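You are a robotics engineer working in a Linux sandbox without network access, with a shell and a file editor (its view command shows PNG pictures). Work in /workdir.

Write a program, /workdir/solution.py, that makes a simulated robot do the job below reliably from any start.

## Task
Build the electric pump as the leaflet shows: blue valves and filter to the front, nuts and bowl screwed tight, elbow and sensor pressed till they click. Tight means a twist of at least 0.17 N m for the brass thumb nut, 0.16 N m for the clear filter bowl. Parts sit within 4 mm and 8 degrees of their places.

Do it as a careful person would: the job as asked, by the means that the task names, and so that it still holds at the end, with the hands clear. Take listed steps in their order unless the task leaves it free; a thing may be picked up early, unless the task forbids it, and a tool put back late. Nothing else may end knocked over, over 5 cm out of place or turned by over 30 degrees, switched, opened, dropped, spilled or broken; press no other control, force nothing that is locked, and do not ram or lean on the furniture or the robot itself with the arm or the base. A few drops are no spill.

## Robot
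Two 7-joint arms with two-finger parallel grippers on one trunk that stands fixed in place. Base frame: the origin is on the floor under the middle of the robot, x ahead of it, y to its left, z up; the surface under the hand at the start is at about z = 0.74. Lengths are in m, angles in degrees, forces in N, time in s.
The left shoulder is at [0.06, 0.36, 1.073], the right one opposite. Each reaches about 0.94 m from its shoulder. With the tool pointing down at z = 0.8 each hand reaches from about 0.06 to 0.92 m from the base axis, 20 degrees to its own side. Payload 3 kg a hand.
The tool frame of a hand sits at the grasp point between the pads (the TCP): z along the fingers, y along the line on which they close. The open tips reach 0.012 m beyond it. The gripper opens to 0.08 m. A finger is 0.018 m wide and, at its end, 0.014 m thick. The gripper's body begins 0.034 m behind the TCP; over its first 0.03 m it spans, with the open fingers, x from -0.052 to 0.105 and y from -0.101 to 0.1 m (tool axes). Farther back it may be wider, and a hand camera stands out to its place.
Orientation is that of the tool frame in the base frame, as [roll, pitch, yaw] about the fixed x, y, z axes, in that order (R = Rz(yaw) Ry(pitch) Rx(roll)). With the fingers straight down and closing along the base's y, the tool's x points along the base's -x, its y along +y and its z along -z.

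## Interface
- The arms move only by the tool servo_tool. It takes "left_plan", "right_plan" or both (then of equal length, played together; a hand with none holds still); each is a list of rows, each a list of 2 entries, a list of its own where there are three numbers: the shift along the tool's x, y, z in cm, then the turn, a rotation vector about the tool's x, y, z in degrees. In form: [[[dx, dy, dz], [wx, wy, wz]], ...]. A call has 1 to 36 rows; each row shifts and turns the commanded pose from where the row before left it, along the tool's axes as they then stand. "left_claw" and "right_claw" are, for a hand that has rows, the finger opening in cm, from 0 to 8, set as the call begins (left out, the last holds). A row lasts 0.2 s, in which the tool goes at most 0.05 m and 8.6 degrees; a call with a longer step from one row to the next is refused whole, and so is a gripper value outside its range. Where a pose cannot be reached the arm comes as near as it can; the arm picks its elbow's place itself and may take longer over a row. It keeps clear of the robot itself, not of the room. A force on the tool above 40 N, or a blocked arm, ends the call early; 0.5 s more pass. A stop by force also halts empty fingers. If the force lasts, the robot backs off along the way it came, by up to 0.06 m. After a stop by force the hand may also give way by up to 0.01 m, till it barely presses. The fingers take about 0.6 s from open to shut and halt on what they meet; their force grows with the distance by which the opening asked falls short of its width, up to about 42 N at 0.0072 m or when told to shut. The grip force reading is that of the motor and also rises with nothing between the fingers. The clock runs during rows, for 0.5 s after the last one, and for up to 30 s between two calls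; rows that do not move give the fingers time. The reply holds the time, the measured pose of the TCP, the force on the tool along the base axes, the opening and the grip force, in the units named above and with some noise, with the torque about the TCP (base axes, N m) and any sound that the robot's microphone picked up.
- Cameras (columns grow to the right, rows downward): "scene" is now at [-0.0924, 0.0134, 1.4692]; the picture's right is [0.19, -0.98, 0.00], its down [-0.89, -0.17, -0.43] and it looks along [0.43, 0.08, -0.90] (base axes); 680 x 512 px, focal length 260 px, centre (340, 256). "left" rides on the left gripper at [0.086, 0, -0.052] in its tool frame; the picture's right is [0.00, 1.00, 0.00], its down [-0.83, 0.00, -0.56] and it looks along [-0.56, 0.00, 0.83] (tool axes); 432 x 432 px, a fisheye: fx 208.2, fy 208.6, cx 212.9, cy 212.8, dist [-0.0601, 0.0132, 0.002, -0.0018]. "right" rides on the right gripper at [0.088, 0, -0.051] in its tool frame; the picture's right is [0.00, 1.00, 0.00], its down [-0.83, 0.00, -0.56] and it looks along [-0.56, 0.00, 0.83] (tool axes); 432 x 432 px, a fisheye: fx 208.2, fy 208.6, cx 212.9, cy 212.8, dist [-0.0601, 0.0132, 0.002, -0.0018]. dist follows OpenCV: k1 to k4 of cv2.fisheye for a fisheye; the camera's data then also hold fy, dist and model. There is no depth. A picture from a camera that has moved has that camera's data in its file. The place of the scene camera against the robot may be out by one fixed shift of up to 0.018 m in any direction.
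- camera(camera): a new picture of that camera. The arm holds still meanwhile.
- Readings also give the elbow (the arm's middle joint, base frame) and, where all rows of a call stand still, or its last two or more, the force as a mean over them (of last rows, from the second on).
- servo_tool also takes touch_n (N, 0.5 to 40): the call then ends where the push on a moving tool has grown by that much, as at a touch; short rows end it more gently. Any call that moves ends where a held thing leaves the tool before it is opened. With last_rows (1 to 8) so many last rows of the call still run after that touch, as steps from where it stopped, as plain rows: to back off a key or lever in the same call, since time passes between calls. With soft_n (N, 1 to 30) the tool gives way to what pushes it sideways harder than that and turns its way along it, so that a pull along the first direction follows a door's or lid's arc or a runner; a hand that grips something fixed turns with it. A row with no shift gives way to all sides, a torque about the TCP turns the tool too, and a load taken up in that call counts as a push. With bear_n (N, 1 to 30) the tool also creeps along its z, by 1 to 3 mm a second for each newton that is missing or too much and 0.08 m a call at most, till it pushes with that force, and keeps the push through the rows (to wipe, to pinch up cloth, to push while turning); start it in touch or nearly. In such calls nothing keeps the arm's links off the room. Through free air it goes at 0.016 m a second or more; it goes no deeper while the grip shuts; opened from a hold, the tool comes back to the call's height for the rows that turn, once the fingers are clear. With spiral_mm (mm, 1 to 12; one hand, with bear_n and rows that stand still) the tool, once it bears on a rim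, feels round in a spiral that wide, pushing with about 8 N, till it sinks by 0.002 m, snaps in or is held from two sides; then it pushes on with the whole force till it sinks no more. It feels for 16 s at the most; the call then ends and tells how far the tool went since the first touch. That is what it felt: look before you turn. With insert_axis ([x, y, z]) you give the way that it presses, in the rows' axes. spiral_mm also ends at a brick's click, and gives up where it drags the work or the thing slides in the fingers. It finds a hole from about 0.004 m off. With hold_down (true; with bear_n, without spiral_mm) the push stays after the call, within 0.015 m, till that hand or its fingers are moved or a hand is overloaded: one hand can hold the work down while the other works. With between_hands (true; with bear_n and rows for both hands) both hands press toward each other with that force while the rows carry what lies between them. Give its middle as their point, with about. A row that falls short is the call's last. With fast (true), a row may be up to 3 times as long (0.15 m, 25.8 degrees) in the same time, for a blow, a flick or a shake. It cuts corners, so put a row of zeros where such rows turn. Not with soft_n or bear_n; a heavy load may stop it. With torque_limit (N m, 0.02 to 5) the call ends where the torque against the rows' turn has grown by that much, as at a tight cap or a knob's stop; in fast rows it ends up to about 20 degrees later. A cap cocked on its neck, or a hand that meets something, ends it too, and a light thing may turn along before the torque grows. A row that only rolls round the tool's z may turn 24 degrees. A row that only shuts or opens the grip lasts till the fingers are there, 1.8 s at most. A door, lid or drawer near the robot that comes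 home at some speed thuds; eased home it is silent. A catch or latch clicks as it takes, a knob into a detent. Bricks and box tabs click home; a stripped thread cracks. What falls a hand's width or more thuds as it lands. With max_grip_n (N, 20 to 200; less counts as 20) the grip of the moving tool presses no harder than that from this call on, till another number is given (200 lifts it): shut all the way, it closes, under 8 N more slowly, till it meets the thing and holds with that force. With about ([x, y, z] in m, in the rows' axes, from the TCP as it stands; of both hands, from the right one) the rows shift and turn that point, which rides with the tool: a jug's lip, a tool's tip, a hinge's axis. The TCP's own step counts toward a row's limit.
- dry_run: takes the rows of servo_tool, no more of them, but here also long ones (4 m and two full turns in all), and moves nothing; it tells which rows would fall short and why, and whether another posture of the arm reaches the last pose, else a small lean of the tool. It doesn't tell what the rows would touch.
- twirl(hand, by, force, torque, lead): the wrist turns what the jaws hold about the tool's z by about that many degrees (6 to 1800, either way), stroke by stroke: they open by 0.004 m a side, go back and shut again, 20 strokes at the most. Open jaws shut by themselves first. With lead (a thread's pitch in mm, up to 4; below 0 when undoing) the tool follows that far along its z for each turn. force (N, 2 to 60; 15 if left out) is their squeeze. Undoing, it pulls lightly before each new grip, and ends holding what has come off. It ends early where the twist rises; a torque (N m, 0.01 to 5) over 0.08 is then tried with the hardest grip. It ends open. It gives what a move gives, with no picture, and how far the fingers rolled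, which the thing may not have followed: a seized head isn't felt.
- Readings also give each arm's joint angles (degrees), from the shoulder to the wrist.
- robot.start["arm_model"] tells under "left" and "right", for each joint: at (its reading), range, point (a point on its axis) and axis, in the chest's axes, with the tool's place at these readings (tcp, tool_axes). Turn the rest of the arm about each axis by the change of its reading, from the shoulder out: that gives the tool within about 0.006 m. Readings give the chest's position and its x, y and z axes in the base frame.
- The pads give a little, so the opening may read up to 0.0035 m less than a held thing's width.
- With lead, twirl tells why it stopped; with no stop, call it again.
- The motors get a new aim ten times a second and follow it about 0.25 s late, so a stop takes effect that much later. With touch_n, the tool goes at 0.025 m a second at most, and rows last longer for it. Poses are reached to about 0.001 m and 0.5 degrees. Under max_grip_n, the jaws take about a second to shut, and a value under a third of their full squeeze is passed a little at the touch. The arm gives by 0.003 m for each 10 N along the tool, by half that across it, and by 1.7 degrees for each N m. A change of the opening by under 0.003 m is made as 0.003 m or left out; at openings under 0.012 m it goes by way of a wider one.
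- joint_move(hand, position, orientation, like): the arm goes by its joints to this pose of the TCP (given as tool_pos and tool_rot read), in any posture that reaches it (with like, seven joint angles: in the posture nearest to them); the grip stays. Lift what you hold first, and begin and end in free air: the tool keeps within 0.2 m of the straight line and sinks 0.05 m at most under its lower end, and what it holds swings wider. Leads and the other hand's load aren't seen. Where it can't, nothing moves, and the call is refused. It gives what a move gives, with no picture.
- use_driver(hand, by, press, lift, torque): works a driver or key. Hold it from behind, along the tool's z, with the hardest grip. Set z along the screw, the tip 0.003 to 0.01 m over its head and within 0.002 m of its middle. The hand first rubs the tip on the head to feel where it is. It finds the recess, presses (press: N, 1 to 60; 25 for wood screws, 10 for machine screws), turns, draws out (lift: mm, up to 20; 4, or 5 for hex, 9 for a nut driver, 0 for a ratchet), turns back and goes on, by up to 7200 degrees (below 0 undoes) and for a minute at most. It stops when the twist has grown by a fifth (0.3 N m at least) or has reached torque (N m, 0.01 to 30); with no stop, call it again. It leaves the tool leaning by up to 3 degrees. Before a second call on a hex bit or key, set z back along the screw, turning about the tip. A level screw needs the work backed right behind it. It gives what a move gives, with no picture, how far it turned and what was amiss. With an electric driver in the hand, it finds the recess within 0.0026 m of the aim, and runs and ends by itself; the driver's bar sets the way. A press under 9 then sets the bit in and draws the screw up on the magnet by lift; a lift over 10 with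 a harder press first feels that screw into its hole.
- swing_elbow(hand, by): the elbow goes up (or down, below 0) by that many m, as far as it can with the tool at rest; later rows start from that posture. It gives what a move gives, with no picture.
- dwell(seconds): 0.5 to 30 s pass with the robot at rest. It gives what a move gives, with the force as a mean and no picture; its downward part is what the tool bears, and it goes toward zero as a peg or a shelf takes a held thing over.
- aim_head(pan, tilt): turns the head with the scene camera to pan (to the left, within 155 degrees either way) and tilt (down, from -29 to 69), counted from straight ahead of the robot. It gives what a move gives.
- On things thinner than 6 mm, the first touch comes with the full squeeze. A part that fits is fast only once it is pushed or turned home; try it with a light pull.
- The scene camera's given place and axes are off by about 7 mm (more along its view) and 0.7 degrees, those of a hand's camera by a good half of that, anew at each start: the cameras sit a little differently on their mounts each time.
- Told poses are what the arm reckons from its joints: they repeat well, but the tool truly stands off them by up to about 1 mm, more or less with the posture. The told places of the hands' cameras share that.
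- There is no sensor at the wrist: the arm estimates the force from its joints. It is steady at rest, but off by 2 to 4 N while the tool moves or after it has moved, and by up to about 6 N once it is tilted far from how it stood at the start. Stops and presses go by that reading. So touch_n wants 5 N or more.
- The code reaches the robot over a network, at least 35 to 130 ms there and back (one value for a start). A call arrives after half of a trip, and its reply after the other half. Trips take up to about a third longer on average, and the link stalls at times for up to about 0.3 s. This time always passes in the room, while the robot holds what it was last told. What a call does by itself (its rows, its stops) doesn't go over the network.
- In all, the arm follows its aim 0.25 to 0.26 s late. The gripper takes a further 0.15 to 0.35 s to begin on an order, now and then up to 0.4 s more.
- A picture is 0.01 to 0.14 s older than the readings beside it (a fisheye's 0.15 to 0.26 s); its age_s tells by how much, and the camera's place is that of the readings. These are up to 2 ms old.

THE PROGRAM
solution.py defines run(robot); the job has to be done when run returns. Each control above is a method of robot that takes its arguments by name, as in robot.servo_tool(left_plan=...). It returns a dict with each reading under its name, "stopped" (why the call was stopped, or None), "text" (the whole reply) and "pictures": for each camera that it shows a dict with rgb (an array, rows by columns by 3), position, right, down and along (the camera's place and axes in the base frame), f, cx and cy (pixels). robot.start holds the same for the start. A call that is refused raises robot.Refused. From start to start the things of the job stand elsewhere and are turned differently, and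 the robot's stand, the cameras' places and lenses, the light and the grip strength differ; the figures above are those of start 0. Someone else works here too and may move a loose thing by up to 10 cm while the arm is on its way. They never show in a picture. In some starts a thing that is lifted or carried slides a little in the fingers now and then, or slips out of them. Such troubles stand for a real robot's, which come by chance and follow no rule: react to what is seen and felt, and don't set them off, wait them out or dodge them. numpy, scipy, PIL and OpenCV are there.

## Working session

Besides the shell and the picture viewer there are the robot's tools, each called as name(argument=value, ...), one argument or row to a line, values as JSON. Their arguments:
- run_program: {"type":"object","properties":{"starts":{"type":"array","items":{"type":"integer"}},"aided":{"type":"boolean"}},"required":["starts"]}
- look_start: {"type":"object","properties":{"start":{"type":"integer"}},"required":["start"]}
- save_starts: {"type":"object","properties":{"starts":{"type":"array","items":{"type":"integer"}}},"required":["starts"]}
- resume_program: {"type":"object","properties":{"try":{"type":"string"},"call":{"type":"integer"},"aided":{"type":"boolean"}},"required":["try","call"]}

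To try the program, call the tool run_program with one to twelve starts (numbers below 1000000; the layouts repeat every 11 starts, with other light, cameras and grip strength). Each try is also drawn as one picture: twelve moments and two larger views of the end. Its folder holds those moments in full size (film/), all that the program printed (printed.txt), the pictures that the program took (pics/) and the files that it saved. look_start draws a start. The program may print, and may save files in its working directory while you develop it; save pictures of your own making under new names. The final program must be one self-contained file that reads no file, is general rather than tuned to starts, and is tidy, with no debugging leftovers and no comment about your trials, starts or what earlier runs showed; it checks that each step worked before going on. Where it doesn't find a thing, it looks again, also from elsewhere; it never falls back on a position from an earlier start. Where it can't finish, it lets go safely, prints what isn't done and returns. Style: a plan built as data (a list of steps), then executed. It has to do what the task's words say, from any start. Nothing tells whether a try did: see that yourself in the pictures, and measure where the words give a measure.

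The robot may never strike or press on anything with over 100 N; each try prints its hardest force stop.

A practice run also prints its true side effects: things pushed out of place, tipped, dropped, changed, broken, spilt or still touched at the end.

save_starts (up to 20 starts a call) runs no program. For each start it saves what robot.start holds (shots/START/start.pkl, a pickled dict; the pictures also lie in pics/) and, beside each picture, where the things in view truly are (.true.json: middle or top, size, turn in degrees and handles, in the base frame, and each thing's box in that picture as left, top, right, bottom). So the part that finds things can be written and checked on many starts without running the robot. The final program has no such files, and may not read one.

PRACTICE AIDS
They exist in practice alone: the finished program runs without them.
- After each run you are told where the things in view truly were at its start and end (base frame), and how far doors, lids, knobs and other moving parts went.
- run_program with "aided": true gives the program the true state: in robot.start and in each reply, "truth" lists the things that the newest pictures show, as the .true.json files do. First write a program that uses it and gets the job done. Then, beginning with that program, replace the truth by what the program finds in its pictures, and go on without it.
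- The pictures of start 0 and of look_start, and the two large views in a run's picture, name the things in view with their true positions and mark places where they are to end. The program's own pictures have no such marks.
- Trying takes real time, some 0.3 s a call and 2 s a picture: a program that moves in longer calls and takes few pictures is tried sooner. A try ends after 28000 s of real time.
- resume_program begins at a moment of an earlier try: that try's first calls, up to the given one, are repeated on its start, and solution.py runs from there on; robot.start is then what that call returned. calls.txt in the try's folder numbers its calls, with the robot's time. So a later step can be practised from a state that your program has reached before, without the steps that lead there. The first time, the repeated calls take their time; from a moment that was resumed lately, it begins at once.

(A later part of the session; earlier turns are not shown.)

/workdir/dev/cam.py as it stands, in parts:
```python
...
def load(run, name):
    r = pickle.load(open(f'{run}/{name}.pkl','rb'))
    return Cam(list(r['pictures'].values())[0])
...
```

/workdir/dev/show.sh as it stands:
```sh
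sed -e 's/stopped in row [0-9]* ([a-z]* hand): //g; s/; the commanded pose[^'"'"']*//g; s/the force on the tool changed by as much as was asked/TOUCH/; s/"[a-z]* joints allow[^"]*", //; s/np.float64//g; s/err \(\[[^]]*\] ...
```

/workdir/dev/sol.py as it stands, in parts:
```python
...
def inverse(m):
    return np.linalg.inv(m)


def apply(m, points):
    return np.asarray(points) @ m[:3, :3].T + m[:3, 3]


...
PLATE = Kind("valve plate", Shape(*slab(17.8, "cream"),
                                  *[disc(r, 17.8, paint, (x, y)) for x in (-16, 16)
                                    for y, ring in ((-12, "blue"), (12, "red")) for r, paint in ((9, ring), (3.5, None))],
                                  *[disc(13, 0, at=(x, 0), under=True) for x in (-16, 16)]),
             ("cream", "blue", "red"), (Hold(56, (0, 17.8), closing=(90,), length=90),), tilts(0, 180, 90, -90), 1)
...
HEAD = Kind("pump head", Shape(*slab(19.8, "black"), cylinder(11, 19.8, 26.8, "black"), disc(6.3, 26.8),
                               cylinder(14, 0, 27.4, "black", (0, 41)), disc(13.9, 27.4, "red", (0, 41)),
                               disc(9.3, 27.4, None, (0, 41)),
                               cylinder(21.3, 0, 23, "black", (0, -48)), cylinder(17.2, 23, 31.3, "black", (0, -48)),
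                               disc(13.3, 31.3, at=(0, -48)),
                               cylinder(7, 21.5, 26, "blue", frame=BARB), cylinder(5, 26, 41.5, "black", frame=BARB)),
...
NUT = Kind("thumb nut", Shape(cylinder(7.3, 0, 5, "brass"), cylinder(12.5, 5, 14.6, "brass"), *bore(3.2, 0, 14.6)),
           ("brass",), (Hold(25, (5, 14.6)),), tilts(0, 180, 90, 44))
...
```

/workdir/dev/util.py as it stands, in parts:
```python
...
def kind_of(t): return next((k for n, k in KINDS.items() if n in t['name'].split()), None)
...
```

```bash
cd /workdir; cat dev/exp_common.py dev/exp3.py dev/exp5.py
```

```text
import pickle, time
np.set_printoptions(precision=2, suppress=True, linewidth=200)
def shot(arm, name):
    r = arm.robot.camera(camera=arm.name); r['state'] = {k: v for k, v in arm.reply.items() if k not in ('pictures', 'truth')}
    pickle.dump(r, open(name + '.pkl', 'wb'))
    p = Picture(r['pictures'][arm.name]); p.tool = arm.tool; p.opening = arm.opening; p.truth = r.get('truth')
    return p
def at(x, y, z, yaw=0): return shift(x, y, z) @ turn(Z, yaw) @ DOWN
def say(arm, tag, goal=None):
    s, w, e, tw = arm.posture(arm.tool)
    print(tag, 't', arm.reply['t'], arm.tool[:3, 3], '' if goal is None else 'err %s %s' % (arm.tool[:3, 3] - goal[:3, 3], rotvec(arm.tool @ inverse(goal))), 'w %.1f g %.1f' % (arm.opening, arm.reply[arm.name + '_gripper_force']), 'F', arm.force, arm.reply['stopped'] or '')
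KINDS = {'hub': HUB, 'bearing': BEARING, 'housing': HOUSING, 'diaphragm': DIAPHRAGM, 'piston': PISTON, 'plate': PLATE, 'blue': BLUE_VALVE, 'red': RED_VALVE,
         'head': HEAD, 'nut': NUT, 'gauze': FILTER, 'bowl': BOWL, 'elbow': ELBOW, 'sensor': SENSOR}
def kind_of(t):
    return next((k for n, k in KINDS.items() if n in t['name'].split()), None)
def pose_of(t):
    k = kind_of(t); return shift(np.array(t['centre']) * 1000) @ turn(Z, t['yaw']) @ shift(-k.shape.centre)
JOBS = [('hub', HUB, (0, 0, 0), 15, 11), ('bea', BEARING, (0, 0, 2.8), 14, 11), ('hou', HOUSING, (0, 0, 0), 80, 16), ('dia', DIAPHRAGM, (0, 0, 19.8), 60, 4),
        ('pi0', PISTON, (-16, 0, 19.8), 5, 0), ('pi1', PISTON, (16, 0, 19.8), 5, 0), ('pla', PLATE, (0, 0, 24.8), 56, 0),
        ('va0', BLUE_VALVE, (-16, -12, 36.4), 7, 0), ('va1', BLUE_VALVE, (16, -12, 36.4), 7, 0), ('va2', RED_VALVE, (-16, 12, 36.4), 7, 0), ('va3', RED_VALVE, (16, 12, 36.4), 7, 0),
        ('hea', HEAD, (0, 0, 42.8), 38, 0), ('nu0', NUT, (-42, 0, 78), 3, 0), ('nu1', NUT, (42, 0, 78), 3, 0), ('fil', FILTER, (0, -48, 55), 20, 0),
        ('bow', BOWL, (0, -48, 68), 25, 0), ('elb', ELBOW, (0, 41, 56.5), 15, 0), ('sen', SENSOR, (0, 0, 62), 8, 0)]
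def run(robot):
    L, R = ARMS = Arm(robot, 'left'), Arm(robot, 'right')
    T = [t for t in robot.start['truth'] if kind_of(t)]
    d = next(t for t in T if 'diaph' in t['name'])['centre']
    PUMP = shift(*{601: (494.1, 160), 759: (644.1, 159.2), 709: (594.1, 160), 624: (494, 160), 609: (494.1, 160)}[round(d[0] * 1000)], 841) @ turn(Z, -90)
    R.move(at(300, -480, 1150))
    L.move(at(PUMP[0, 3] - 30, -190, 1000, -20)); pic = shot(L, 'mat')
    for t in pic.truth:
        if kind_of(t) and not any(np.linalg.norm(np.subtract(t['centre'], u['centre'])) < 0.005 for u in T): T.append(t); print(t)
    loose = [(kind_of(t), pose_of(t), t) for t in T]; built = []
    cups = [(Shape(cylinder(r, 748, 748 + h, None)), shift(*p[:2, 3], 0)) for k, p, t in loose for kk, r, h in ((BLUE_VALVE, 7, 8), (RED_VALVE, 7, 8), (ELBOW, 11.5, 15), (SENSOR, 9, 8)) if k is kk and p[2, 3] > 748.5]
    dp = next(p for k, p, t in loose if k is DIAPHRAGM)
    fixed = [(STAND, PUMP), (MAT, shift(0, 0, 740 - dp[2, 3]) @ dp @ shift(55, -110, 0) @ turn(Z, 90))] + cups
    def terrain(*skip): return Terrain(PUMP, fixed + [(k.shape, p) for k, p, t in loose + built if not any(p is s for s in skip)])
    def travel(arm, goal, ter, pts, **kw):
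        way = arm.route(goal, ter, pts)
        if way is None: print('NO ROUTE'); pickle.dump((arm.name, arm.tool, goal, ter.maps, ter.frame, pts), open('noroute.pkl', 'wb')); raise SystemExit
        stop = arm.follow(way, **kw)
        if stop: print('TRAVEL STOP', stop)
    for tag, kind, seat, entry, short in JOBS:
        goal = PUMP @ shift(seat); best = None; t0 = time.process_time()
        for (n, (k, p, t)), L in itertools.product(enumerate(loose), ARMS):
            if k is not kind or t['tilt'] > 5: continue
            ter = terrain(p); same = likenesses(kind, goal); drops = np.linspace(0, short, 5 if short else 1)
            ends = np.vstack([shift(0, 0, s) @ same for s in drops])
            src = likenesses(kind, p)
            tr = link(Station(L, kind, src, np.zeros(len(src)), ter, 80, 60, 6), Station(L, kind, ends, np.repeat(drops * 0.25, len(same)), ter, 90 - seat[2] + 15 * (kind is BOWL) + 20, 0 if kind in (NUT, BOWL) else 60, 4))
            if tr and (best is None or tr.cost < best[0].cost): best = tr, n
        if not best: print(tag, 'NO PLAN'); continue
        tr, n = best; L = tr.arm; R = ARMS[L.name == 'left']; park = at(300, 480 if R.name == 'left' else -480, 1150)
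        if distance(R.tool, park) > 10: travel(R, park, terrain(), hand(R.opening))
        ter = terrain(loose[n][1]); full = terrain(); k, p, t = loose.pop(n)
        a, b = tr.start @ tr.grip, tr.end @ tr.grip
        drop = apply(tr.end, kind.shape.centre)[2] - apply(goal, kind.shape.centre)[2]
        print('==', tag, L.name, 'cost %.1f' % tr.cost, 'lean %.0f %.0f' % (angle_between(a[:3, 2], -Z), angle_between(b[:3, 2], -Z)), 'grip', tr.grip[:3, 3], 'drop %.1f' % drop, 'cpu %.1f' % (time.process_time() - t0))
        op = min(80, next((tr.width + g for g in (16, 10) if ter.room(fingers(tr.width + g), a) >= 1), tr.width + 6))
        travel(L, shift(0, 0, 50) @ a, full, hand(op, L.opening), opening=op); shot(L, tag + '_pre')
        L.move(shift(0, 0, 20) @ a, 15); L.move(a, 3, touch_n=8); say(L, ' down', a)
        L.servo([STILL], opening=0); say(L, ' shut'); held = inverse(L.tool) @ tr.start
        L.move(shift(0, 0, 25) @ a, 6); say(L, ' lifted'); shot(L, tag + '_held')
        pts = np.vstack([hand(tr.width), apply(inverse(tr.grip), kind.shape.skin[:, :3])])
        travel(L, shift(0, 0, entry - drop + 8) @ b, ter, pts); shot(L, tag + '_over'); say(L, ' over', b)
        low = shift(0, 0, -(8 if kind in (NUT, BOWL, FILTER) else 2) if drop < 0.1 else 0) @ b
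        if L.move(low, 2, touch_n=6):
            say(L, ' touch', b)
            if L.tool[2, 3] - b[2, 3] > 1.5 and kind not in (ELBOW, SENSOR):
                shot(L, tag + '_rim')
                r = L.servo([STILL] * 2, bear_n=10, spiral_mm=4, insert_axis=(-L.tool[2, :3]).tolist()); say(L, ' spiral', b); print('    ', [l for l in r['text'].split('\n') if not l.startswith(('left_', 'right_', 'chest', 'head', 't:', 'truth', 'left joints'))])
                L.move(shift(0, 0, low[2, 3] - L.tool[2, 3]) @ L.tool, 2, touch_n=6)
        say(L, ' placed', b)
        def told(r): print('    ', [l[:300] for l in r['text'].split('\n') if not l.startswith(('left_', 'right_', 'chest', 'head', 't:', 'truth'))], r[L.name + '_wrist_torque'], L.joints[6])
        if kind in (ELBOW, SENSOR):
            for f in (12, 20, 28):
                r = L.servo([STILL] * 8, bear_n=f, insert_axis=(-L.tool[2, :3]).tolist()); say(L, ' press %d' % f, b); told(r)
        shot(L, tag + '_in')
        if kind in (NUT, BOWL):
            for i in range(5):
                r = L.read(robot.twirl(hand=L.name, by=1800, lead=1 if kind is NUT else 2, torque=0.22)); say(L, ' twirl', b); told(r)
                pic = shot(L, tag + '_tw%d' % i)
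                print('    ', [(u['name'], apply(inverse(PUMP), np.array(u['centre']) * 1000), u['yaw'], u['tilt']) for u in pic.truth if kind_of(u) is kind and u['centre'][2] > 0.84])
                if 'twist' in r['text'] or 'tight' in r['text']: break
        L.servo([STILL], opening=tr.width + 5)
        L.move(shift(0, 0, 20) @ L.tool, 8); L.move(shift(0, 0, 45) @ L.tool, 25); pic = shot(L, tag + '_after')
        final = goal
        for u in pic.truth:
            if kind_of(u) is kind and np.linalg.norm(np.array(u['centre']) * 1000 - apply(goal, kind.shape.centre)) < 60:
                print('   truth', u['name'], apply(inverse(PUMP), np.array(u['centre']) * 1000), u['yaw'], u['tilt'], np.array(u['foot_top_z']) * 1000 - 841)
        built.append((kind, shift(0, 0, -15.4) @ goal if kind is NUT else goal, t))
    L.move(shift(0, 0, 1010 - L.tool[2, 3]) @ L.tool)
    if L.name == 'right': L.move(at(300, -480, 1150)); L = ARMS[0]
    for i, yaw in enumerate((0, -70, -140, 60)):
        L.move(at(*PUMP[:2, 3], 1010, yaw), opening=80); shot(L, 'end%d' % i)
KINDS = {'hub': HUB, 'bearing': BEARING, 'housing': HOUSING, 'diaphragm': DIAPHRAGM, 'piston': PISTON, 'plate': PLATE, 'blue': BLUE_VALVE, 'red': RED_VALVE,
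         'head': HEAD, 'nut': NUT, 'gauze': FILTER, 'bowl': BOWL, 'elbow': ELBOW, 'sensor': SENSOR}
def kind_of(t):
    return next((k for n, k in KINDS.items() if n in t['name'].split()), None)
def pose_of(t):
    k = kind_of(t); return shift(np.array(t['centre']) * 1000) @ turn(Z, t['yaw']) @ shift(-k.shape.centre)
LAYOUTS = {0: ([609, -30], (494.1, 160)), 1: ([847, 14], (744, 210)), 2: ([888, -56], (744, 110)), 3: ([809, -80], (694, 110)), 4: ([759, -30], (644.1, 159.2)), 5: ([840, -93], (694, 110)), 6: ([709, -30], (594.1, 160)), 7: ([601, -22], (494.1, 160)), 8: ([559, 20], (444, 210)), 9: ([804, -75], (694, 110)), 10: ([624, -35], (494, 160))}
JOBS = [('hou', HOUSING, (0, 0, 0), 80, 16), ('hea', HEAD, (0, 0, 19.8), 61, 0), ('elb', ELBOW, (0, 41, 33.5), 15, 0), ('sen', SENSOR, (0, 0, 39), 8, 0)]
def run(robot):
    L, R = ARMS = Arm(robot, 'left'), Arm(robot, 'right')
    T = [t for t in robot.start['truth'] if kind_of(t)]
    d = np.array(next(t for t in T if 'diaph' in t['name'])['centre'][:2]) * 1000
    lay = min(LAYOUTS, key=lambda k: np.linalg.norm(d - LAYOUTS[k][0]))
    PUMP = shift(*LAYOUTS[lay][1], 841) @ turn(Z, -90)
    pickle.dump(robot.start, open('start.pkl', 'wb'))
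    R.move(at(300, -480, 1150)); L.move(at(300, 480, 1150))
    r = robot.camera(camera='scene'); pickle.dump(r, open('S.pkl', 'wb'))
    robot.aim_head(pan=150, tilt=0); robot.camera(camera='scene'); robot.camera(camera='right')
    def look(arm, name, x, y, h, yaw, op):
        p = apply(PUMP, (x, y, h - 101)); goal = at(*p, yaw)
        for k in range(12):
            if arm.posture(goal)[0] > 5: break
            goal = shift(15 * unit((arm.shoulder + (520, 0, 0) - p) * (1, 1, 0))) @ goal
        s = arm.move(goal, opening=op)
        if s or k: print(name, k, s)
        pic = shot(arm, name)
        for t in pic.truth:
            if kind_of(t) and not any(np.linalg.norm(np.subtract(t['centre'], u['centre'])) < 0.005 for u in T): T.append(t)
    for i, a in enumerate([(-60, -40, 310, 15, 80), (60, -20, 310, 30, 50), (-380, -80, 225, 0, 25), (-230, -80, 225, 0, 80), (-80, -70, 225, -15, 50), (30, 40, 235, -20, 25)]):
        if i == 2: L.move(shift(0, 0, 1050 - L.tool[2, 3]) @ at(*apply(PUMP, (-300, -80, 0)), 0))
        look(L, 'L%d' % i, *a)
    L.move(shift(0, 0, 60) @ L.tool); L.move(at(300, 480, 1150), opening=80); robot.camera(camera='left')
    for i, a in enumerate([(380, -80, 310, 0, 80), (380, -90, 225, 10, 50), (230, -90, 225, 0, 25), (100, -70, 225, 15, 80), (140, 60, 225, 35, 50), (290, 50, 225, 10, 25), (340, -40, 110, 20, 80)]):
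        if i == 6: look(R, 'R7', 330, -40, 200, 20, 80)
        look(R, 'R%d' % i, *a)
    R.move(shift(0, 0, 200) @ R.tool); R.move(at(300, -480, 1150), opening=80); robot.camera(camera='right')
    pickle.dump(T, open('T.pkl', 'wb')); print(lay, len(T), 'things')
    if lay not in (7, 10, 4, 6): return
    loose = [(kind_of(t), pose_of(t), t) for t in T]; built = []
    cups = [(Shape(cylinder(r, 748, 748 + h, None)), shift(*p[:2, 3], 0)) for k, p, t in loose for kk, r, h in ((BLUE_VALVE, 7, 8), (RED_VALVE, 7, 8), (ELBOW, 11.5, 15), (SENSOR, 9, 8)) if k is kk and p[2, 3] > 748.5]
    dp = next(p for k, p, t in loose if k is DIAPHRAGM)
    fixed = [(STAND, PUMP), (MAT, shift(0, 0, 740 - dp[2, 3]) @ dp @ shift(55, -110, 0) @ turn(Z, 90))] + cups
    def terrain(*skip): return Terrain(PUMP, fixed + [(k.shape, p) for k, p, t in loose + built if not any(p is s for s in skip)])
    def travel(arm, goal, ter, pts, **kw):
        way = arm.route(goal, ter, pts)
        if way is None: print('NO ROUTE'); raise SystemExit
        stop = arm.follow(way, **kw)
        if stop: print('TRAVEL STOP', stop)
    for tag, kind, seat, entry, short in JOBS:
        goal = PUMP @ shift(seat); best = None; t0 = time.process_time()
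        for (n, (k, p, t)), L in itertools.product(enumerate(loose), ARMS):
            if k is not kind or t['tilt'] > 5: continue
            ter = terrain(p); same = likenesses(kind, goal); drops = np.linspace(0, short, 5 if short else 1)
            ends = np.vstack([shift(0, 0, s) @ same for s in drops])
            src = likenesses(kind, p)
            tr = link(Station(L, kind, src, np.zeros(len(src)), ter, 80, 60, 6), Station(L, kind, ends, np.repeat(drops * 0.25, len(same)), ter, 90 - seat[2] + 20, 60, 4))
            if tr and (best is None or tr.cost < best[0].cost): best = tr, n
        if not best: print(tag, 'NO PLAN'); continue
        tr, n = best; L = tr.arm; R = ARMS[L.name == 'left']; park = at(300, 480 if R.name == 'left' else -480, 1150)
        if distance(R.tool, park) > 10: travel(R, park, terrain(), hand(R.opening)); robot.camera(camera=R.name)
        ter = terrain(loose[n][1]); full = terrain(); k, p, t = loose.pop(n)
        a, b = tr.start @ tr.grip, tr.end @ tr.grip
        drop = apply(tr.end, kind.shape.centre)[2] - apply(goal, kind.shape.centre)[2]
        new = kind in (ELBOW, SENSOR); talk = say if new else lambda *a: 0
        if new: print('==', tag, L.name, 'lean %.0f %.0f' % (angle_between(a[:3, 2], -Z), angle_between(b[:3, 2], -Z)), 'grip', tr.grip[:3, 3], t['yaw'])
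        op = min(80, next((tr.width + g for g in (16, 10) if ter.room(fingers(tr.width + g), a) >= 1), tr.width + 6))
        travel(L, shift(0, 0, 50) @ a, full, hand(op, L.opening), opening=op); shot(L, tag + '_pre')
        L.move(shift(0, 0, 20) @ a, 15); L.move(a, 3, touch_n=8)
        L.servo([STILL], opening=0); talk(L, ' shut')
        L.move(shift(0, 0, 25) @ a, 6); shot(L, tag + '_held')
        pts = np.vstack([hand(tr.width), apply(inverse(tr.grip), kind.shape.skin[:, :3])])
        travel(L, shift(0, 0, entry - drop + 8) @ b, ter, pts); shot(L, tag + '_over')
        low = shift(0, 0, -2 if drop < 0.1 else 0) @ b
        def told(r): print('    ', [l[:200] for l in r['text'].split('\n') if not l.startswith(('left', 'right', 'chest', 'head', 't:', 'truth'))], r[L.name + '_wrist_torque'], {k: v for k, v in r.items() if 'sound' in k or 'heard' in k})
        if L.move(low, 2, touch_n=6):
            talk(L, ' touch', b)
            if L.tool[2, 3] - b[2, 3] > (1.5 if not new else entry - 2):
                r = L.servo([STILL] * 2, bear_n=10, spiral_mm=4, insert_axis=(-L.tool[2, :3]).tolist()); talk(L, ' spiral', b)
                if new: told(r)
                else: L.move(shift(0, 0, low[2, 3] - L.tool[2, 3]) @ L.tool, 2, touch_n=6)
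        if new:
            shot(L, tag + '_rim')
            for f in (10, 18, 26):
                r = L.servo([STILL] * 8, bear_n=f, insert_axis=(-L.tool[2, :3]).tolist()); say(L, ' press %d' % f, b); told(r)
        shot(L, tag + '_in')
        L.servo([STILL], opening=tr.width + 5)
        L.move(shift(0, 0, 20) @ L.tool, 8); L.move(shift(0, 0, 45) @ L.tool, 25); pic = shot(L, tag + '_after')
        for u in pic.truth:
            if kind_of(u) is kind and np.linalg.norm(np.array(u['centre']) * 1000 - apply(goal, kind.shape.centre)) < 60:
                print('   truth', u['name'], apply(inverse(PUMP), np.array(u['centre']) * 1000), u['size'], u['yaw'], u['tilt'], np.array(u['foot_top_z']) * 1000 - 841)
        built.append((kind, goal, t))
    L.move(shift(0, 0, 1000 - L.tool[2, 3]) @ L.tool)
    if L.name == 'right': L.move(at(300, -480, 1150)); robot.camera(camera='right'); L = ARMS[0]
    for i, yaw in enumerate((0, -70, 60)):
        L.move(at(*PUMP[:2, 3], 970, yaw), opening=80); shot(L, 'end%d' % i)
    L.move(shift(0, 0, 50) @ L.tool)
```

```bash
cd /workdir; cat dev/util.py dev/t_find.py dev/t_det.py dev/mock.py; cat build.py
```

```text
import pickle, numpy as np, cv2, glob, json
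from sol import *
def save(name, rgb): cv2.imwrite(f'/workdir/pics/{name}.png', np.ascontiguousarray(rgb[...,::-1]))
def grid(ims, cols):
    ims=list(ims)
    while len(ims)%cols: ims.append(np.zeros_like(ims[0]))
    return np.vstack([np.hstack(ims[i:i+cols]) for i in range(0,len(ims),cols)])
EYES={}
def eye_of(run,h):
    k=(run.rstrip('/').split('start')[-1],h)
    if k not in EYES:
        EYES[k]=Eye()
        try: EYES[k].fix,EYES[k].cast=pickle.load(open(f'/workdir/dev/cal/{k[0]}.pk','rb'))[h]
        except (OSError,KeyError): pass
    return EYES[k]
def loadpic(run,name):
    r=pickle.load(open(f'{run}/{name}.pkl','rb')); h,d=list(r['pictures'].items())[0]; st=r.get('state'); tool=None; op=0
    if st and h!='scene':
        tool=shift(np.array(st[h+'_tool_pos'])*1000); tool[:3,:3]=Rotation.from_euler('xyz',st[h+'_tool_rot'],degrees=True).as_matrix(); op=st[h+'_width']*1000
    p=Picture(d,eye_of(run,h),tool,op); p.hand=h; p.truth=r.get('truth'); p.name=name
    return p
np.set_printoptions(precision=2,suppress=True,linewidth=200)
KINDS = {'hub': HUB, 'bearing': BEARING, 'housing': HOUSING, 'diaphragm': DIAPHRAGM, 'piston': PISTON, 'plate': PLATE, 'blue': BLUE_VALVE, 'red': RED_VALVE,
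         'head': HEAD, 'nut': NUT, 'gauze': FILTER, 'bowl': BOWL, 'elbow': ELBOW, 'sensor': SENSOR}
def kind_of(t): return next((k for n, k in KINDS.items() if n in t['name'].split()), None)
def pose_of(t):
    k = kind_of(t); return shift(np.array(t['centre']) * 1000) @ turn(Z, t['yaw']) @ shift(-k.shape.centre)
STANDS={0:(494.1,160),7:(494.1,160),10:(494,160),2:(744,110),3:(694,110),5:(694,110),9:(694,110),4:(644.1,159.2),6:(594.1,160),8:(444,210),1:(744,210)}
def survey(s): return [loadpic(f'../runs/013_start{s}',n) for n in 'L0 L1 L2 L3 L4 L5 R0 R1 R2 R3 R4 R5'.split()]
def zoom(p,centre,size,n=300,items=(),gam=0.7,text=None):
    t=np.array(centre,float); c=p.camera[:3,3]; d=unit(t-c); a=np.cross(d,Z)
    if np.linalg.norm(a)<0.2: a=np.cross(d,X)
    a=unit(a); b=np.cross(d,a); i,j=np.meshgrid(*[(np.arange(n)-n/2+.5)*size/n]*2)
    im=cv2.remap(p.rgb,p.project(t+i[...,None]*a+j[...,None]*b).astype(np.float32),None,cv2.INTER_CUBIC)
    im=(255*(im/255.)**gam).astype(np.uint8)
    for k,(shape,pose) in enumerate(items):
        P=apply(pose,p.outline(shape,inverse(p.camera)@pose)[0])-c; P=P*(((t-c)@d)/(P@d))[:,None]+c-t
        for x,y in zip(P@a*n/size+n/2-.5,P@b*n/size+n/2-.5): cv2.circle(im,(int(x*16),int(y*16)),12,[(255,0,255),(0,255,255)][k%2],-1,cv2.LINE_AA,4)
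    if text: cv2.putText(im,text,(2,12),0,0.42,(255,255,0),1,cv2.LINE_AA)
    return im
def draw(p,items,scale=1.5):
    im=cv2.resize(p.rgb,None,fx=scale,fy=scale,interpolation=cv2.INTER_CUBIC)
    for shape,pose in items:
        for x,y in (p.outline(shape,inverse(p.camera)@pose)[1]+.5)*scale-.5: cv2.circle(im,(int(x*16),int(y*16)),10,(255,0,255),-1,cv2.LINE_AA,4)
    return im[::-1,::-1].copy() if p.dist is not None else im
from util import *
import time
for s in range(308,319):
    S=loadpic(f'../runs/013_start{s}','S'); ps=survey(s); t=time.process_time()
    for e in EYES.values(): e.fix=np.eye(4)
    mat=find_mat(S); m0=mat
    find_pads(ps[:6]); find_pads(ps[6:]); learn_cast(ps[:2],mat); learn_cast(ps[6:],mat); learn_cast([S],mat)
    sc,pump=locate(ps[:2],STAND,mat@shift(-240,-20,STAND_HEIGHT),110,range(-12,13,4)); t1=time.process_time()-t
    lf=[locate(v,LEAFLET,pump@shift(x,y,-STAND_HEIGHT),90,range(-18,19,3),[(STAND,pump)]) for v,x,y in ((ps[:2],-279,56),(ps[6:7],640,50))]
    sc2,mat=locate(ps[1:2]+ps[6:7],MAT,mat,40,(-4,-2,0,2,4),[(STAND,pump)])
    pump,mat=calibrate(ps,pump,mat); learn_cast(ps[:6],mat); learn_cast(ps[6:],mat)
    print(s,'mat0',(inverse(mat)@m0)[:2,3],'%.1f'%heading((inverse(mat)@m0)[:3,0]),'%.2f stand'%sc2,pump[:3,3],'%.2f %.2f'%(heading(pump[:3,0]),sc),'leaf',[(round(a,2),(inverse(pump)@b)[:2,3].round(),round(heading((inverse(pump)@b)[:3,0]))) for a,b in lf],'cpu %.1f %.1f'%(t1,time.process_time()-t))
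    pickle.dump({'left':(ps[0].eye.fix,ps[0].eye.cast),'right':(ps[6].eye.fix,ps[6].eye.cast),'pump':pump,'mat':mat,'leaf':[b for a,b in lf]},open(f'cal/{s}.pk','wb'))
from util import *
import time,sys
WANT=[HUB,BEARING,HOUSING,DIAPHRAGM,PISTON,PISTON,PLATE,BLUE_VALVE,BLUE_VALVE,RED_VALVE,RED_VALVE,HEAD,NUT,NUT,FILTER,BOWL,ELBOW,SENSOR]
def go(s):
    ps=survey(s); cal=pickle.load(open(f'cal/{s}.pk','rb')); pump,mat=cal['pump'],cal['mat']; t=time.process_time()
    screens=[(STAND,pump),(MAT,mat)]+[(LEAFLET,l) for l in cal['leaf']]
    ter=Terrain(pump,[(STAND,pump),(MAT,mat)]+[(LEAFLET_ROOM,l) for l in cal['leaf']])
    cells=apply(pump,np.stack(np.meshgrid(np.arange(-560,560,CELL),np.arange(-200,238,CELL),[-STAND_HEIGHT]),-1)[:,:,0]); table=cells[0,0,2]
    usable=ter.height(cells)<table+24; 
    onmat=lambda p:(np.abs(apply(inverse(mat),p)[...,:2])-np.array(MAT_SIZE)/2).max(-1)
    cells[...,2]+=8*(onmat(cells)<0)
    def levels(p):
        l=[table]*int(onmat(p)>-10)+[table+8]*int(onmat(p)<10)
        return l+[table+16]*int(np.linalg.norm(apply(inverse(mat),p)[:2]-(-60,110))<25)
    log=[]; found=detect(ps,WANT,cells,usable,levels,screens,log=log)
    T=pickle.load(open(f'../runs/013_start{s}/T.pkl','rb')); out=[]
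    for p in found:
        c=[t for t in T if kind_of(t) is p.kind and np.linalg.norm(np.array(t['centre'])*1000-p.centre)<12]
        tilt=angle_between(p.pose[:3,2],Z)
        if not c: out.append(f'{p.kind.name}? {p.centre.round()} t{tilt:.0f} {p.score:.2f}'); continue
        e=np.linalg.norm(np.array(c[0]['centre'])*1000-p.centre-(0,0,-3.5*(p.kind is SENSOR))); dy=(heading(p.pose[:3,0])-c[0]['yaw']+180/p.kind.turns)%(360/p.kind.turns)-180/p.kind.turns if p.kind.turns else 0
        if e>3 or abs(tilt-c[0]['tilt'])>5 or abs(dy)>4 or c[0]['tilt']>0 or p.score<.65: out.append(f"{p.kind.name} e{e:.1f} t{tilt:.0f}/{c[0]['tilt']} y{dy:.0f} {p.score:.2f}")
    if len(sys.argv)>1: print([(round(m,2),g.centre.round(),round(g.score,2),round(angle_between(g.pose[:3,2],Z))) for m,g in log if g.kind is ELBOW],[t['centre'] for t in T if kind_of(t) is ELBOW])
    miss=collections.Counter(WANT)-collections.Counter(p.kind for p in found)
    false=[(round(g.score,2),g.kind.name) for m,g in log if not any(overlap(g,p) for p in found)]
    rival=[(round(g.score-p.score,2),g.kind.name[:5]+'/'+p.kind.name[:5]) for m,g in log for p in found if g.kind is not p.kind and overlap(g,p)]
    print(s,'cpu %.0f n%d'%(time.process_time()-t,len(log)),'miss',[k.name for k in miss],out,'| false',sorted(false)[-2:],'rival',sorted(rival)[-2:],flush=True)
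    pickle.dump([(p.kind.name,p.pose,p.score) for p in found],open(f'cal/{s}_found.pk','wb'))
if __name__=='__main__':
    import multiprocessing as mp
    with mp.Pool(2) as P: P.map(go,[int(a) for a in sys.argv[1:]] or range(308,319),1)
"""kinematic stand-in for the robot, to shake out code paths"""
import sys, json, pickle, numpy as np, runpy, os
from scipy.spatial.transform import Rotation as Rot
class Mock:
    class Refused(Exception): pass
    def __init__(s, k):
        s.start = pickle.load(open(f'/workdir/shots/{k}/start.pkl', 'rb')); s.state = {a: b for a, b in s.start.items() if a not in ('pictures',)}
        s.truth = []
        for c in ('scene', 'left', 'right'):
            for t in json.load(open(f'/workdir/shots/{k}/pics/000_{c}.true.json'))['things']:
                if not any(t['centre'] == u['centre'] for u in s.truth): s.truth.append(t)
        s.start['truth'] = s.truth; s.rows = 0; s.calls = 0
    def servo_tool(s, **a):
        s.calls += 1
        for h in ('left', 'right'):
            if h + '_plan' not in a: continue
            p = np.array(s.state[h + '_tool_pos']); R = Rot.from_euler('xyz', s.state[h + '_tool_rot'], degrees=True)
            assert 1 <= len(a[h + '_plan']) <= 36
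            for d, w in a[h + '_plan']:
                if np.linalg.norm(d) > 5 or (np.linalg.norm(w) > 8.6 and not (np.linalg.norm(w[:2]) < 1e-6 and abs(w[2]) <= 24)): raise s.Refused(f'{d} {w}')
                p = p + R.apply(np.array(d) / 100); R = R * Rot.from_rotvec(w, degrees=True); s.rows += 1
            s.state[h + '_tool_pos'] = p.tolist(); s.state[h + '_tool_rot'] = R.as_euler('xyz', degrees=True).tolist()
            if h + '_claw' in a: s.state[h + '_width'] = a[h + '_claw'] / 100
        s.state['t'] = round(s.rows * .2 + s.calls * .7, 1)
        return dict(s.state, text='')
    def camera(s, camera): return dict(pictures={camera: s.start['pictures'][camera]}, truth=s.truth)
    def twirl(s, **a): return dict(s.state, text='tight')
    def aim_head(s, **a): return dict(s.state, text="")
    def dwell(s, **a): return dict(s.state, text='')
if __name__ == '__main__':
    os.makedirs('/tmp/mock', exist_ok=True); os.chdir('/tmp/mock')
    runpy.run_path('/workdir/solution.py')['run'](Mock(int(sys.argv[1])))
import glob,sys
fs=sorted(glob.glob('/workdir/src/*.py'))
s=''.join(open(f).read() for f in fs)
open('/workdir/dev/sol.py','w').write(s)
extra=[a for a in sys.argv[1:] if a.endswith('.py')]
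if '--lib' not in sys.argv: open('/workdir/solution.py','w').write(s+''.join('\n\n'+open(f).read() for f in extra))
```

View /workdir/start0/pics/000_scene.png

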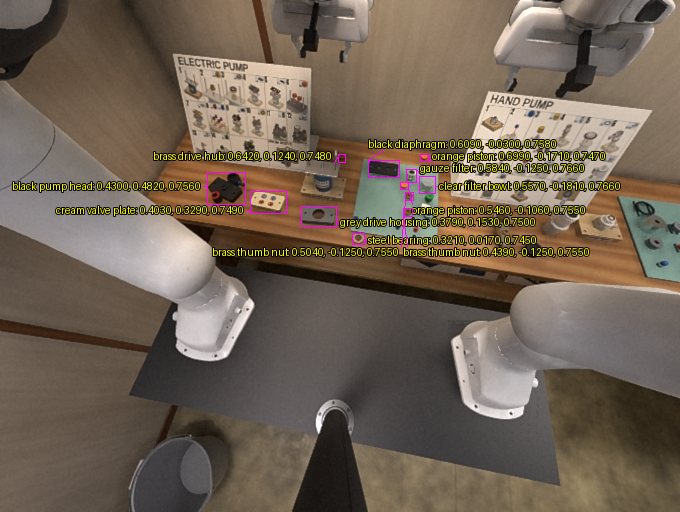

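```bash
cd /workdir; export OMP_NUM_THREADS=1 OPENBLAS_NUM_THREADS=1; python3 build.py --lib; cd dev; time python3 t_det.py
```

```text
308 cpu 42 n37 miss [] ['diaphragm e3.0 t0/0 y0 0.87', 'piston e3.8 t0/0 y0 0.85', 'hub e3.0 t0/0 y0 0.80', 'blue valve e3.5 t6/101 y0 0.70', 'sensor? [ 505. -191.  765.] t0 0.64', 'elbow e4.4 t90/90 y-0 0.50'] | false [(np.float64(0.19), 'filter'), (np.float64(0.37), 'elbow')] rival [(np.float64(-0.12), 'hub/thumb'), (np.float64(-0.11), 'thumb/hub')]
309 cpu 43 n37 miss [] ['bowl e3.0 t4/0 y0 0.84', 'filter e3.8 t0/0 y0 0.75'] | false [(np.float64(0.44), 'valve plate'), (np.float64(0.47), 'valve plate')] rival [(np.float64(-0.1), 'hub/thumb'), (np.float64(-0.02), 'thumb/hub')]
310 cpu 43 n37 miss [] [] | false [(np.float64(0.35), 'elbow'), (np.float64(0.41), 'elbow')] rival [(np.float64(-0.1), 'hub/thumb'), (np.float64(-0.07), 'thumb/hub')]
311 cpu 43 n38 miss [] ['bowl e3.7 t4/0 y0 0.76', 'piston e3.5 t0/13 y0 0.67', 'blue valve e3.3 t4/101 y0 0.66', 'sensor e0.9 t0/0 y-2 0.64', 'filter e2.2 t0/0 y0 0.64'] | false [(np.float64(0.39), 'elbow'), (np.float64(0.65), 'elbow')] rival [(np.float64(-0.1), 'diaph/pump '), (np.float64(-0.01), 'thumb/hub')]
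312 cpu 37 n37 miss [] ['hub e3.0 t0/0 y0 0.72'] | false [(np.float64(0.28), 'elbow'), (np.float64(0.32), 'elbow')] rival [(np.float64(-0.06), 'hub/thumb'), (np.float64(-0.05), 'thumb/hub')]
313 cpu 37 n37 miss ['bearing'] ['bowl e3.1 t5/0 y0 0.75', 'sensor e2.3 t0/0 y-75 0.66', 'hub e6.2 t180/33 y0 0.64', 'filter e4.6 t0/0 y0 0.64'] | false [(np.float64(0.32), 'bearing'), (np.float64(0.36), 'elbow')] rival [(np.float64(-0.1), 'hub/thumb'), (np.float64(0.02), 'thumb/hub')]
315 cpu 32 n35 miss [] ['bowl e3.2 t5/0 y0 0.74', 'filter e3.4 t0/0 y0 0.66', 'sensor? [ 516. -195.  766.] t0 0.64', 'elbow e2.2 t4/0 y-3 0.60'] | false [(np.float64(0.14), 'red valve'), (np.float64(0.38), 'elbow')] rival [(np.float64(-0.07), 'hub/thumb'), (np.float64(-0.03), 'thumb/hub')]
314 cpu 35 n37 miss [] ['red valve e2.3 t57/101 y0 0.65', 'bearing e2.7 t0/0 y0 0.62'] | false [(np.float64(0.27), 'bearing'), (np.float64(0.32), 'elbow')] rival [(np.float64(-0.11), 'hub/thumb'), (np.float64(-0.04), 'thumb/hub')]
316 cpu 29 n36 miss [] ['red valve e1.4 t12/101 y0 0.71', 'sensor? [ 455. -141.  765.] t0 0.66', 'elbow? [ 375. -159.  760.] t92 0.50'] | false [(np.float64(0.13), 'valve plate'), (np.float64(0.35), 'elbow')] rival [(np.float64(-0.1), 'hub/thumb'), (np.float64(-0.09), 'thumb/hub')]
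317 cpu 31 n38 miss [] ['blue valve e3.5 t30/0 y0 0.74', 'red valve e2.7 t12/101 y0 0.69', 'sensor? [ 701. -237.  764.] t0 0.66', 'bearing e1.7 t0/0 y0 0.64', 'piston e3.3 t0/0 y0 0.64'] | false [(np.float64(0.31), 'valve plate'), (np.float64(0.38), 'elbow')] rival [(np.float64(-0.05), 'hub/thumb'), (np.float64(-0.03), 'thumb/hub')]
318 cpu 35 n38 miss [] ['diaphragm e3.5 t0/0 y0 0.85', 'piston e3.3 t0/0 y0 0.79', 'piston e5.8 t0/0 y0 0.79', 'bowl e4.3 t4/0 y0 0.75', 'sensor e2.7 t0/0 y2 0.65', 'filter e6.3 t0/0 y0 0.61'] | false [(np.float64(0.39), 'filter'), (np.float64(0.59), 'elbow')] rival [(np.float64(-0.08), 'hub/thumb'), (np.float64(-0.01), 'thumb/hub')]
real	3m44.782s
user	6m47.089s
sys	0m0.541s
```

```bash
cd /workdir/dev; cat > t_lay.py <<'E'
from util import *
for s in range(308,319):
    cal=pickle.load(open(f'cal/{s}.pk','rb')); pump=cal['pump']; T=pickle.load(open(f'../runs/013_start{s}/T.pkl','rb'))
    print(s%11,pump[:2,3].round(),'mat',(inverse(pump)@cal['mat'])[:2,3].round(),' '.join('%s(%d,%d%s)'%(kind_of(t).name.split()[0][:3] if kind_of(t) not in (HEAD,PLATE,NUT) else kind_of(t).name.split()[1][:3],*apply(inverse(pump),np.array(t['centre'])*1000)[:2],' t%d'%t['tilt'] if t['tilt']>0 else '') for t in T))
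E
python3 t_lay.py
```

```text
0 [496. 160.] mat [251.   5.] hub(35,146) bea(142,-174) hou(6,-116) dia(189,113) pis(330,203) pis(265,50) pla(-169,-92) blu(126,-108 t101) blu(259,-116) red(204,-116) red(314,-116) hea(-322,-65) fil(284,88) nut(284,-56) nut(284,8) bow(340,61) elb(342,-41 t90)
1 [694. 209.] mat [258.  43.] hub(49,-108) bea(41,155) hou(-46,-123) dia(196,152) pis(440,-85) pis(359,-102) pla(-181,-20) blu(157,-77) blu(267,-77) red(212,-77) red(322,-77) hea(-399,-69) fil(291,127) nut(291,-17) nut(291,47) bow(366,165) elb(367,-17) sen(356,47)
2 [744. 110.] mat [233.  38.] hub(54,-62) bea(42,92) hou(-25,-137) dia(166,143) pis(444,-109) pis(148,25) pla(-174,-97) blu(158,-99) blu(232,-87) red(195,-85) hea(-318,-84) fil(263,125) nut(271,-19) nut(267,45) bow(326,153) elb(347,-15) red(305,-77) sen(332,49)
3 [694. 110.] mat [251.   4.] hub(437,-38) bea(356,207) hou(-146,-83) dia(189,114) pis(306,168 t13) pis(36,108) pla(20,-111) blu(149,-115) blu(248,-141 t101) red(204,-115) red(314,-115) hea(-425,-52) fil(284,89) nut(284,-55) nut(284,9) bow(349,114) elb(360,-55) sen(349,9)
4 [645. 159.] mat [251.   5.] hub(308,199) bea(6,-93) hou(-291,-53) dia(189,113) pis(203,-38) pis(73,-162) pla(-131,-25) blu(143,-99) blu(258,-116) red(203,-116) red(313,-116) hea(-443,-34) fil(284,88) nut(283,-56) nut(283,8) bow(349,113) elb(358,-56) sen(348,8)
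5 [694. 109.] mat [268.  38.] hub(411,-96 t33) bea(125,67 t24) hou(-213,-26) dia(202,146) pis(18,97) pis(194,-160) pla(3,-118) blu(169,-84) blu(279,-80) red(224,-82) red(334,-79) hea(-441,-74) fil(298,124) nut(302,-19) nut(318,46) bow(362,151) elb(378,-17) sen(365,47)
6 [595. 160.] mat [251.   5.] hub(70,-150) bea(252,200) hou(-117,-109) dia(189,113) pis(165,-180) pis(462,-8) pla(-184,11) blu(149,-116) blu(259,-116) red(188,-134 t101) red(314,-116) hea(-367,-61) fil(276,115) nut(284,-56) nut(284,8) bow(349,113) elb(360,-56) sen(349,8)
7 [495. 160.] mat [255.   5.] hub(-129,5) bea(-63,-127) hou(-170,-147) dia(182,105) pis(-7,96) pis(184,-42) pla(-234,-29) blu(168,-127) blu(277,-114) red(222,-121) red(314,-110) hea(-415,-75) fil(279,91) nut(284,-43) nut(289,12) bow(341,124) elb(370,-43)
8 [445. 209.] mat [251.   6.] hub(63,82) bea(146,-179) hou(-14,-130) dia(188,113) pis(212,207) pis(92,-85) pla(-144,-116) blu(149,-116) blu(259,-115) red(181,-125 t101) red(314,-115) hea(-350,-66) fil(284,89) nut(284,-55) nut(284,9) bow(348,114)
9 [695. 110.] mat [247.   1.] hub(476,-83) bea(248,196) hou(-229,-101) dia(183,109) pis(-72,-98) pis(449,-142) pla(21,133) blu(158,-134) red(201,-120) red(334,-109 t101) hea(-373,-100) fil(279,84) nut(281,-60) nut(279,4) bow(332,118) elb(356,-59) blu(256,-120)
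10 [496. 160.] mat [255.  19.] hub(386,-179) bea(149,35) hou(-9,-136) dia(194,128) pis(36,129) pis(229,213) pla(-159,-160) blu(152,-100) blu(262,-101) red(207,-101) red(317,-102) hea(-305,-103) fil(304,95) nut(302,-50) nut(288,23) bow(354,127) elb(363,-43) sen(353,22)
```

```bash
cd /workdir; ls runs | tr '\n' ' '; echo; for s in 7 10 4; do echo == $s; grep -E "^==|spiral|touch t|placed" runs/011_start$s/printed.txt | sed -E 's/ t [0-9.]+ \[[^]]*\]//; s/the force on the tool changed by as much as was asked/T/; s/  +/ /g; s/ w [0-9.]+ g [0-9.]+//' | cut -c1-125 | awk '/^==/{printf "\n%s %s lean %s %s cpu %s |", $2,$3,$7,$8,$NF; next} {match($0,/err \[[^]]*\]/); printf " %s%s", $1, substr($0,RSTART+3,RLENGTH-3)}'; echo; done
```

```text
002_start1 003_start0 004_start4 005_start4 006_start6 007_start11 007_start13 007_start16 007_start18 008_start7 009_start7 010_start0 010_start4 010_start7 011_start10 011_start4 011_start7 013_start308 013_start309 013_start310 013_start311 013_start312 013_start313 013_start314 013_start315 013_start316 013_start317 013_start318 
== 7

hub right lean 40 40 cpu 8.1 | touch [-0.97 0.2 12.9 ] spiral [-1.67 -0.4 -1.8 ] placed [-1.67 -0.3 -1.8 ]
bea right lean 0 0 cpu 8.4 | placed [-0.1 -0.3 0.89]
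hou right lean 10 10 cpu 5.4 | placed [ 0.2 -0.68 0.19]
dia left lean 10 10 cpu 2.5 | placed [-0.2 -0.62 1.25]
pi0 left lean 0 0 cpu 1.6 | touch [0.5 0.7 0.2] placed [0.5 0.7 0.2]
pla left lean 10 10 cpu 1.4 | touch [-0.7 -0.22 0.83] placed [-0.7 -0.22 0.83]
va0 left lean 0 0 cpu 2.2 | placed [ 1.1 -0.2 -0.58]
va1 left lean 0 0 cpu 1.3 | touch [-0. -0.4 -0.08] placed [-0. -0.4 -0.08]
va2 left lean 0 0 cpu 1.6 | touch [-0.1 -0.4 1.52] spiral [-1.9 0.1 1.52] placed [-1.9 0.1 1.42]
va3 left lean 0 0 cpu 1.5 | touch [ 0. -0.1 5.12] spiral [ 0.4 0.6 -0.77] placed [ 0.4 0.6 -0.77]
hea left lean 10 10 cpu 2.3 | touch [ 0.1 -0.18 0.19] placed [ 0.1 -0.18 0.19]
nu0 left lean 0 0 cpu 1.6 | touch [0.4 0.3 0. ] placed [0.4 0.3 0. ]
nu1 left lean 0 0 cpu 0.7 | placed [ 0.1 -0.3 -8.9]
fil left lean 0 0 cpu 3.7 | touch [1. 1.3 6.04] spiral [-0.7 -0.7 6.24] placed [-0.8 -0.7 6.14]
bow left lean 0 0 cpu 1.8 | touch [ 0.6 -0.8 6.55] spiral [0.5 0.2 5.75] placed [0.5 0.2 5.75]
== 10

hub left lean 0 0 cpu 5.6 | touch [ 0.7 -1.2 16.65] spiral [-0.7 0.4 0.75] placed [-0.7 0.4 0.75]
bea left lean 0 0 cpu 7.7 | touch [ 0. -0.5 12.49] spiral [-1.5 1. -0.51] placed [-1.5 1. -0.51]
hou left lean 20 20 cpu 5.3 | touch [-0.2 0.47 74.82] spiral [-0.3 0.57 -4.18] placed [-0.1 0.37 -2.48]
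dia right lean 10 10 cpu 4.5 | touch [-0.5 -1.08 56.45] spiral [-0.4 1.02 -2.85] placed [-0.7 1.22 -1.05]
pi0 left lean 0 0 cpu 1.4 | placed [ 0.4 -0.1 -1.8]
pla right lean 0 0 cpu 1.6 | touch [-0.6 -0.8 -0.04] placed [-0.6 -0.8 -0.04]
va0 left lean 0 0 cpu 2.7 | touch [ 0. -0.2 6.72] spiral [ 0.1 -0.6 1.02] placed [ 0.1 -0.6 1.02]
va1 right lean 0 0 cpu 0.8 | placed [0.3 0. 0.52]
va2 left lean 0 0 cpu 1.7 | touch [1.1 0.1 4.83] spiral [ 1.1 0.6 -0.58] placed [ 1.2 0.5 -0.58]
va3 left lean 0 0 cpu 2.3 | placed [-0.3 -0.3 -2.27]
hea left lean 20 20 cpu 2.1 | touch [-1.5 0.37 40.34] spiral [0.2 1.37 0.64] placed [0.2 1.37 0.54]
nu0 left lean 0 0 cpu 1.7 | placed [-0.5 0.3 -8.5]
nu1 left lean 0 0 cpu 0.9 | touch [-0.2 0.3 1.3] placed [-0.2 0.3 1.3]
fil left lean 0 0 cpu 2.1 | touch [ 1.4 0.1 19.34] spiral [-0.7 -1.3 5.24] placed [-0.5 -1.4 5.24]
bow right lean 0 0 cpu 1.4 | touch [ 0.1 -0.4 5.49] spiral [-0. -0.4 5.49] placed [-0. -0.4 5.49]
== 4

bea right lean 0 0 cpu 5.4 | placed [-0.4 1. -2.71]
hou left lean 10 10 cpu 6.0 | touch [ 0.5 0.48 67.59] spiral [-0.4 1.98 -8.91] placed [-0.3 2.08 -9.11]
dia right lean 10 10 cpu 1.6 | touch [ 0. 0.12 28.65] spiral [ 0.2 1.42 -3.45] placed [ 0.2 1.22 -3.15]
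pi0 left lean 0 0 cpu 3.5 | touch [ 0.4 0.6 -0.4] placed [ 0.4 0.6 -0.4]
pi1 right lean 0 0 cpu 0.9 | touch [0.4 1.4 0.1] placed [0.4 1.4 0.1]
pla left lean 10 10 cpu 1.0 | touch [ 0.5 -0.72 7.13] spiral [-1. -0.72 3.93] placed [-1. -0.72 3.93]
va0 left lean 0 0 cpu 2.5 | touch [-0.3 0.3 4.93] spiral [-2.1 1.5 -0.08] placed [-2. 1.4 -0.08]
va1 left lean 0 0 cpu 0.8 | placed [ 0.1 -0.6 -2.08]
va2 left lean 0 0 cpu 2.4 | placed [-0.3 -0.5 -0.48]
va3 left lean 0 0 cpu 1.9 | touch [ 0.4 -0.4 4.93] spiral [ 0.5 -0.2 -0.38] placed [ 0.5 -0.2 -0.38]
hea left lean 0 0 cpu 2.4 | touch [0.4 0.7 0.54] placed [0.4 0.7 0.54]
nu0 left lean 0 0 cpu 1.1 | touch [ 0.5 -0.4 0.9] placed [ 0.5 -0.4 0.9]
nu1 left lean 0 0 cpu 0.8 | touch [ 0.1 -0.1 -0.2] placed [ 0.1 -0.1 -0.2]
fil right lean 0 0 cpu 3.0 | touch [0.1 1.1 5.64] spiral [1.4 2.3 5.74] placed [1.4 2.2 5.74]
bow right lean 0 0 cpu 0.9 | touch [1. 1.2 7.45] spiral [1.1 1.2 7.25] placed [1. 1.2 7.25]
```

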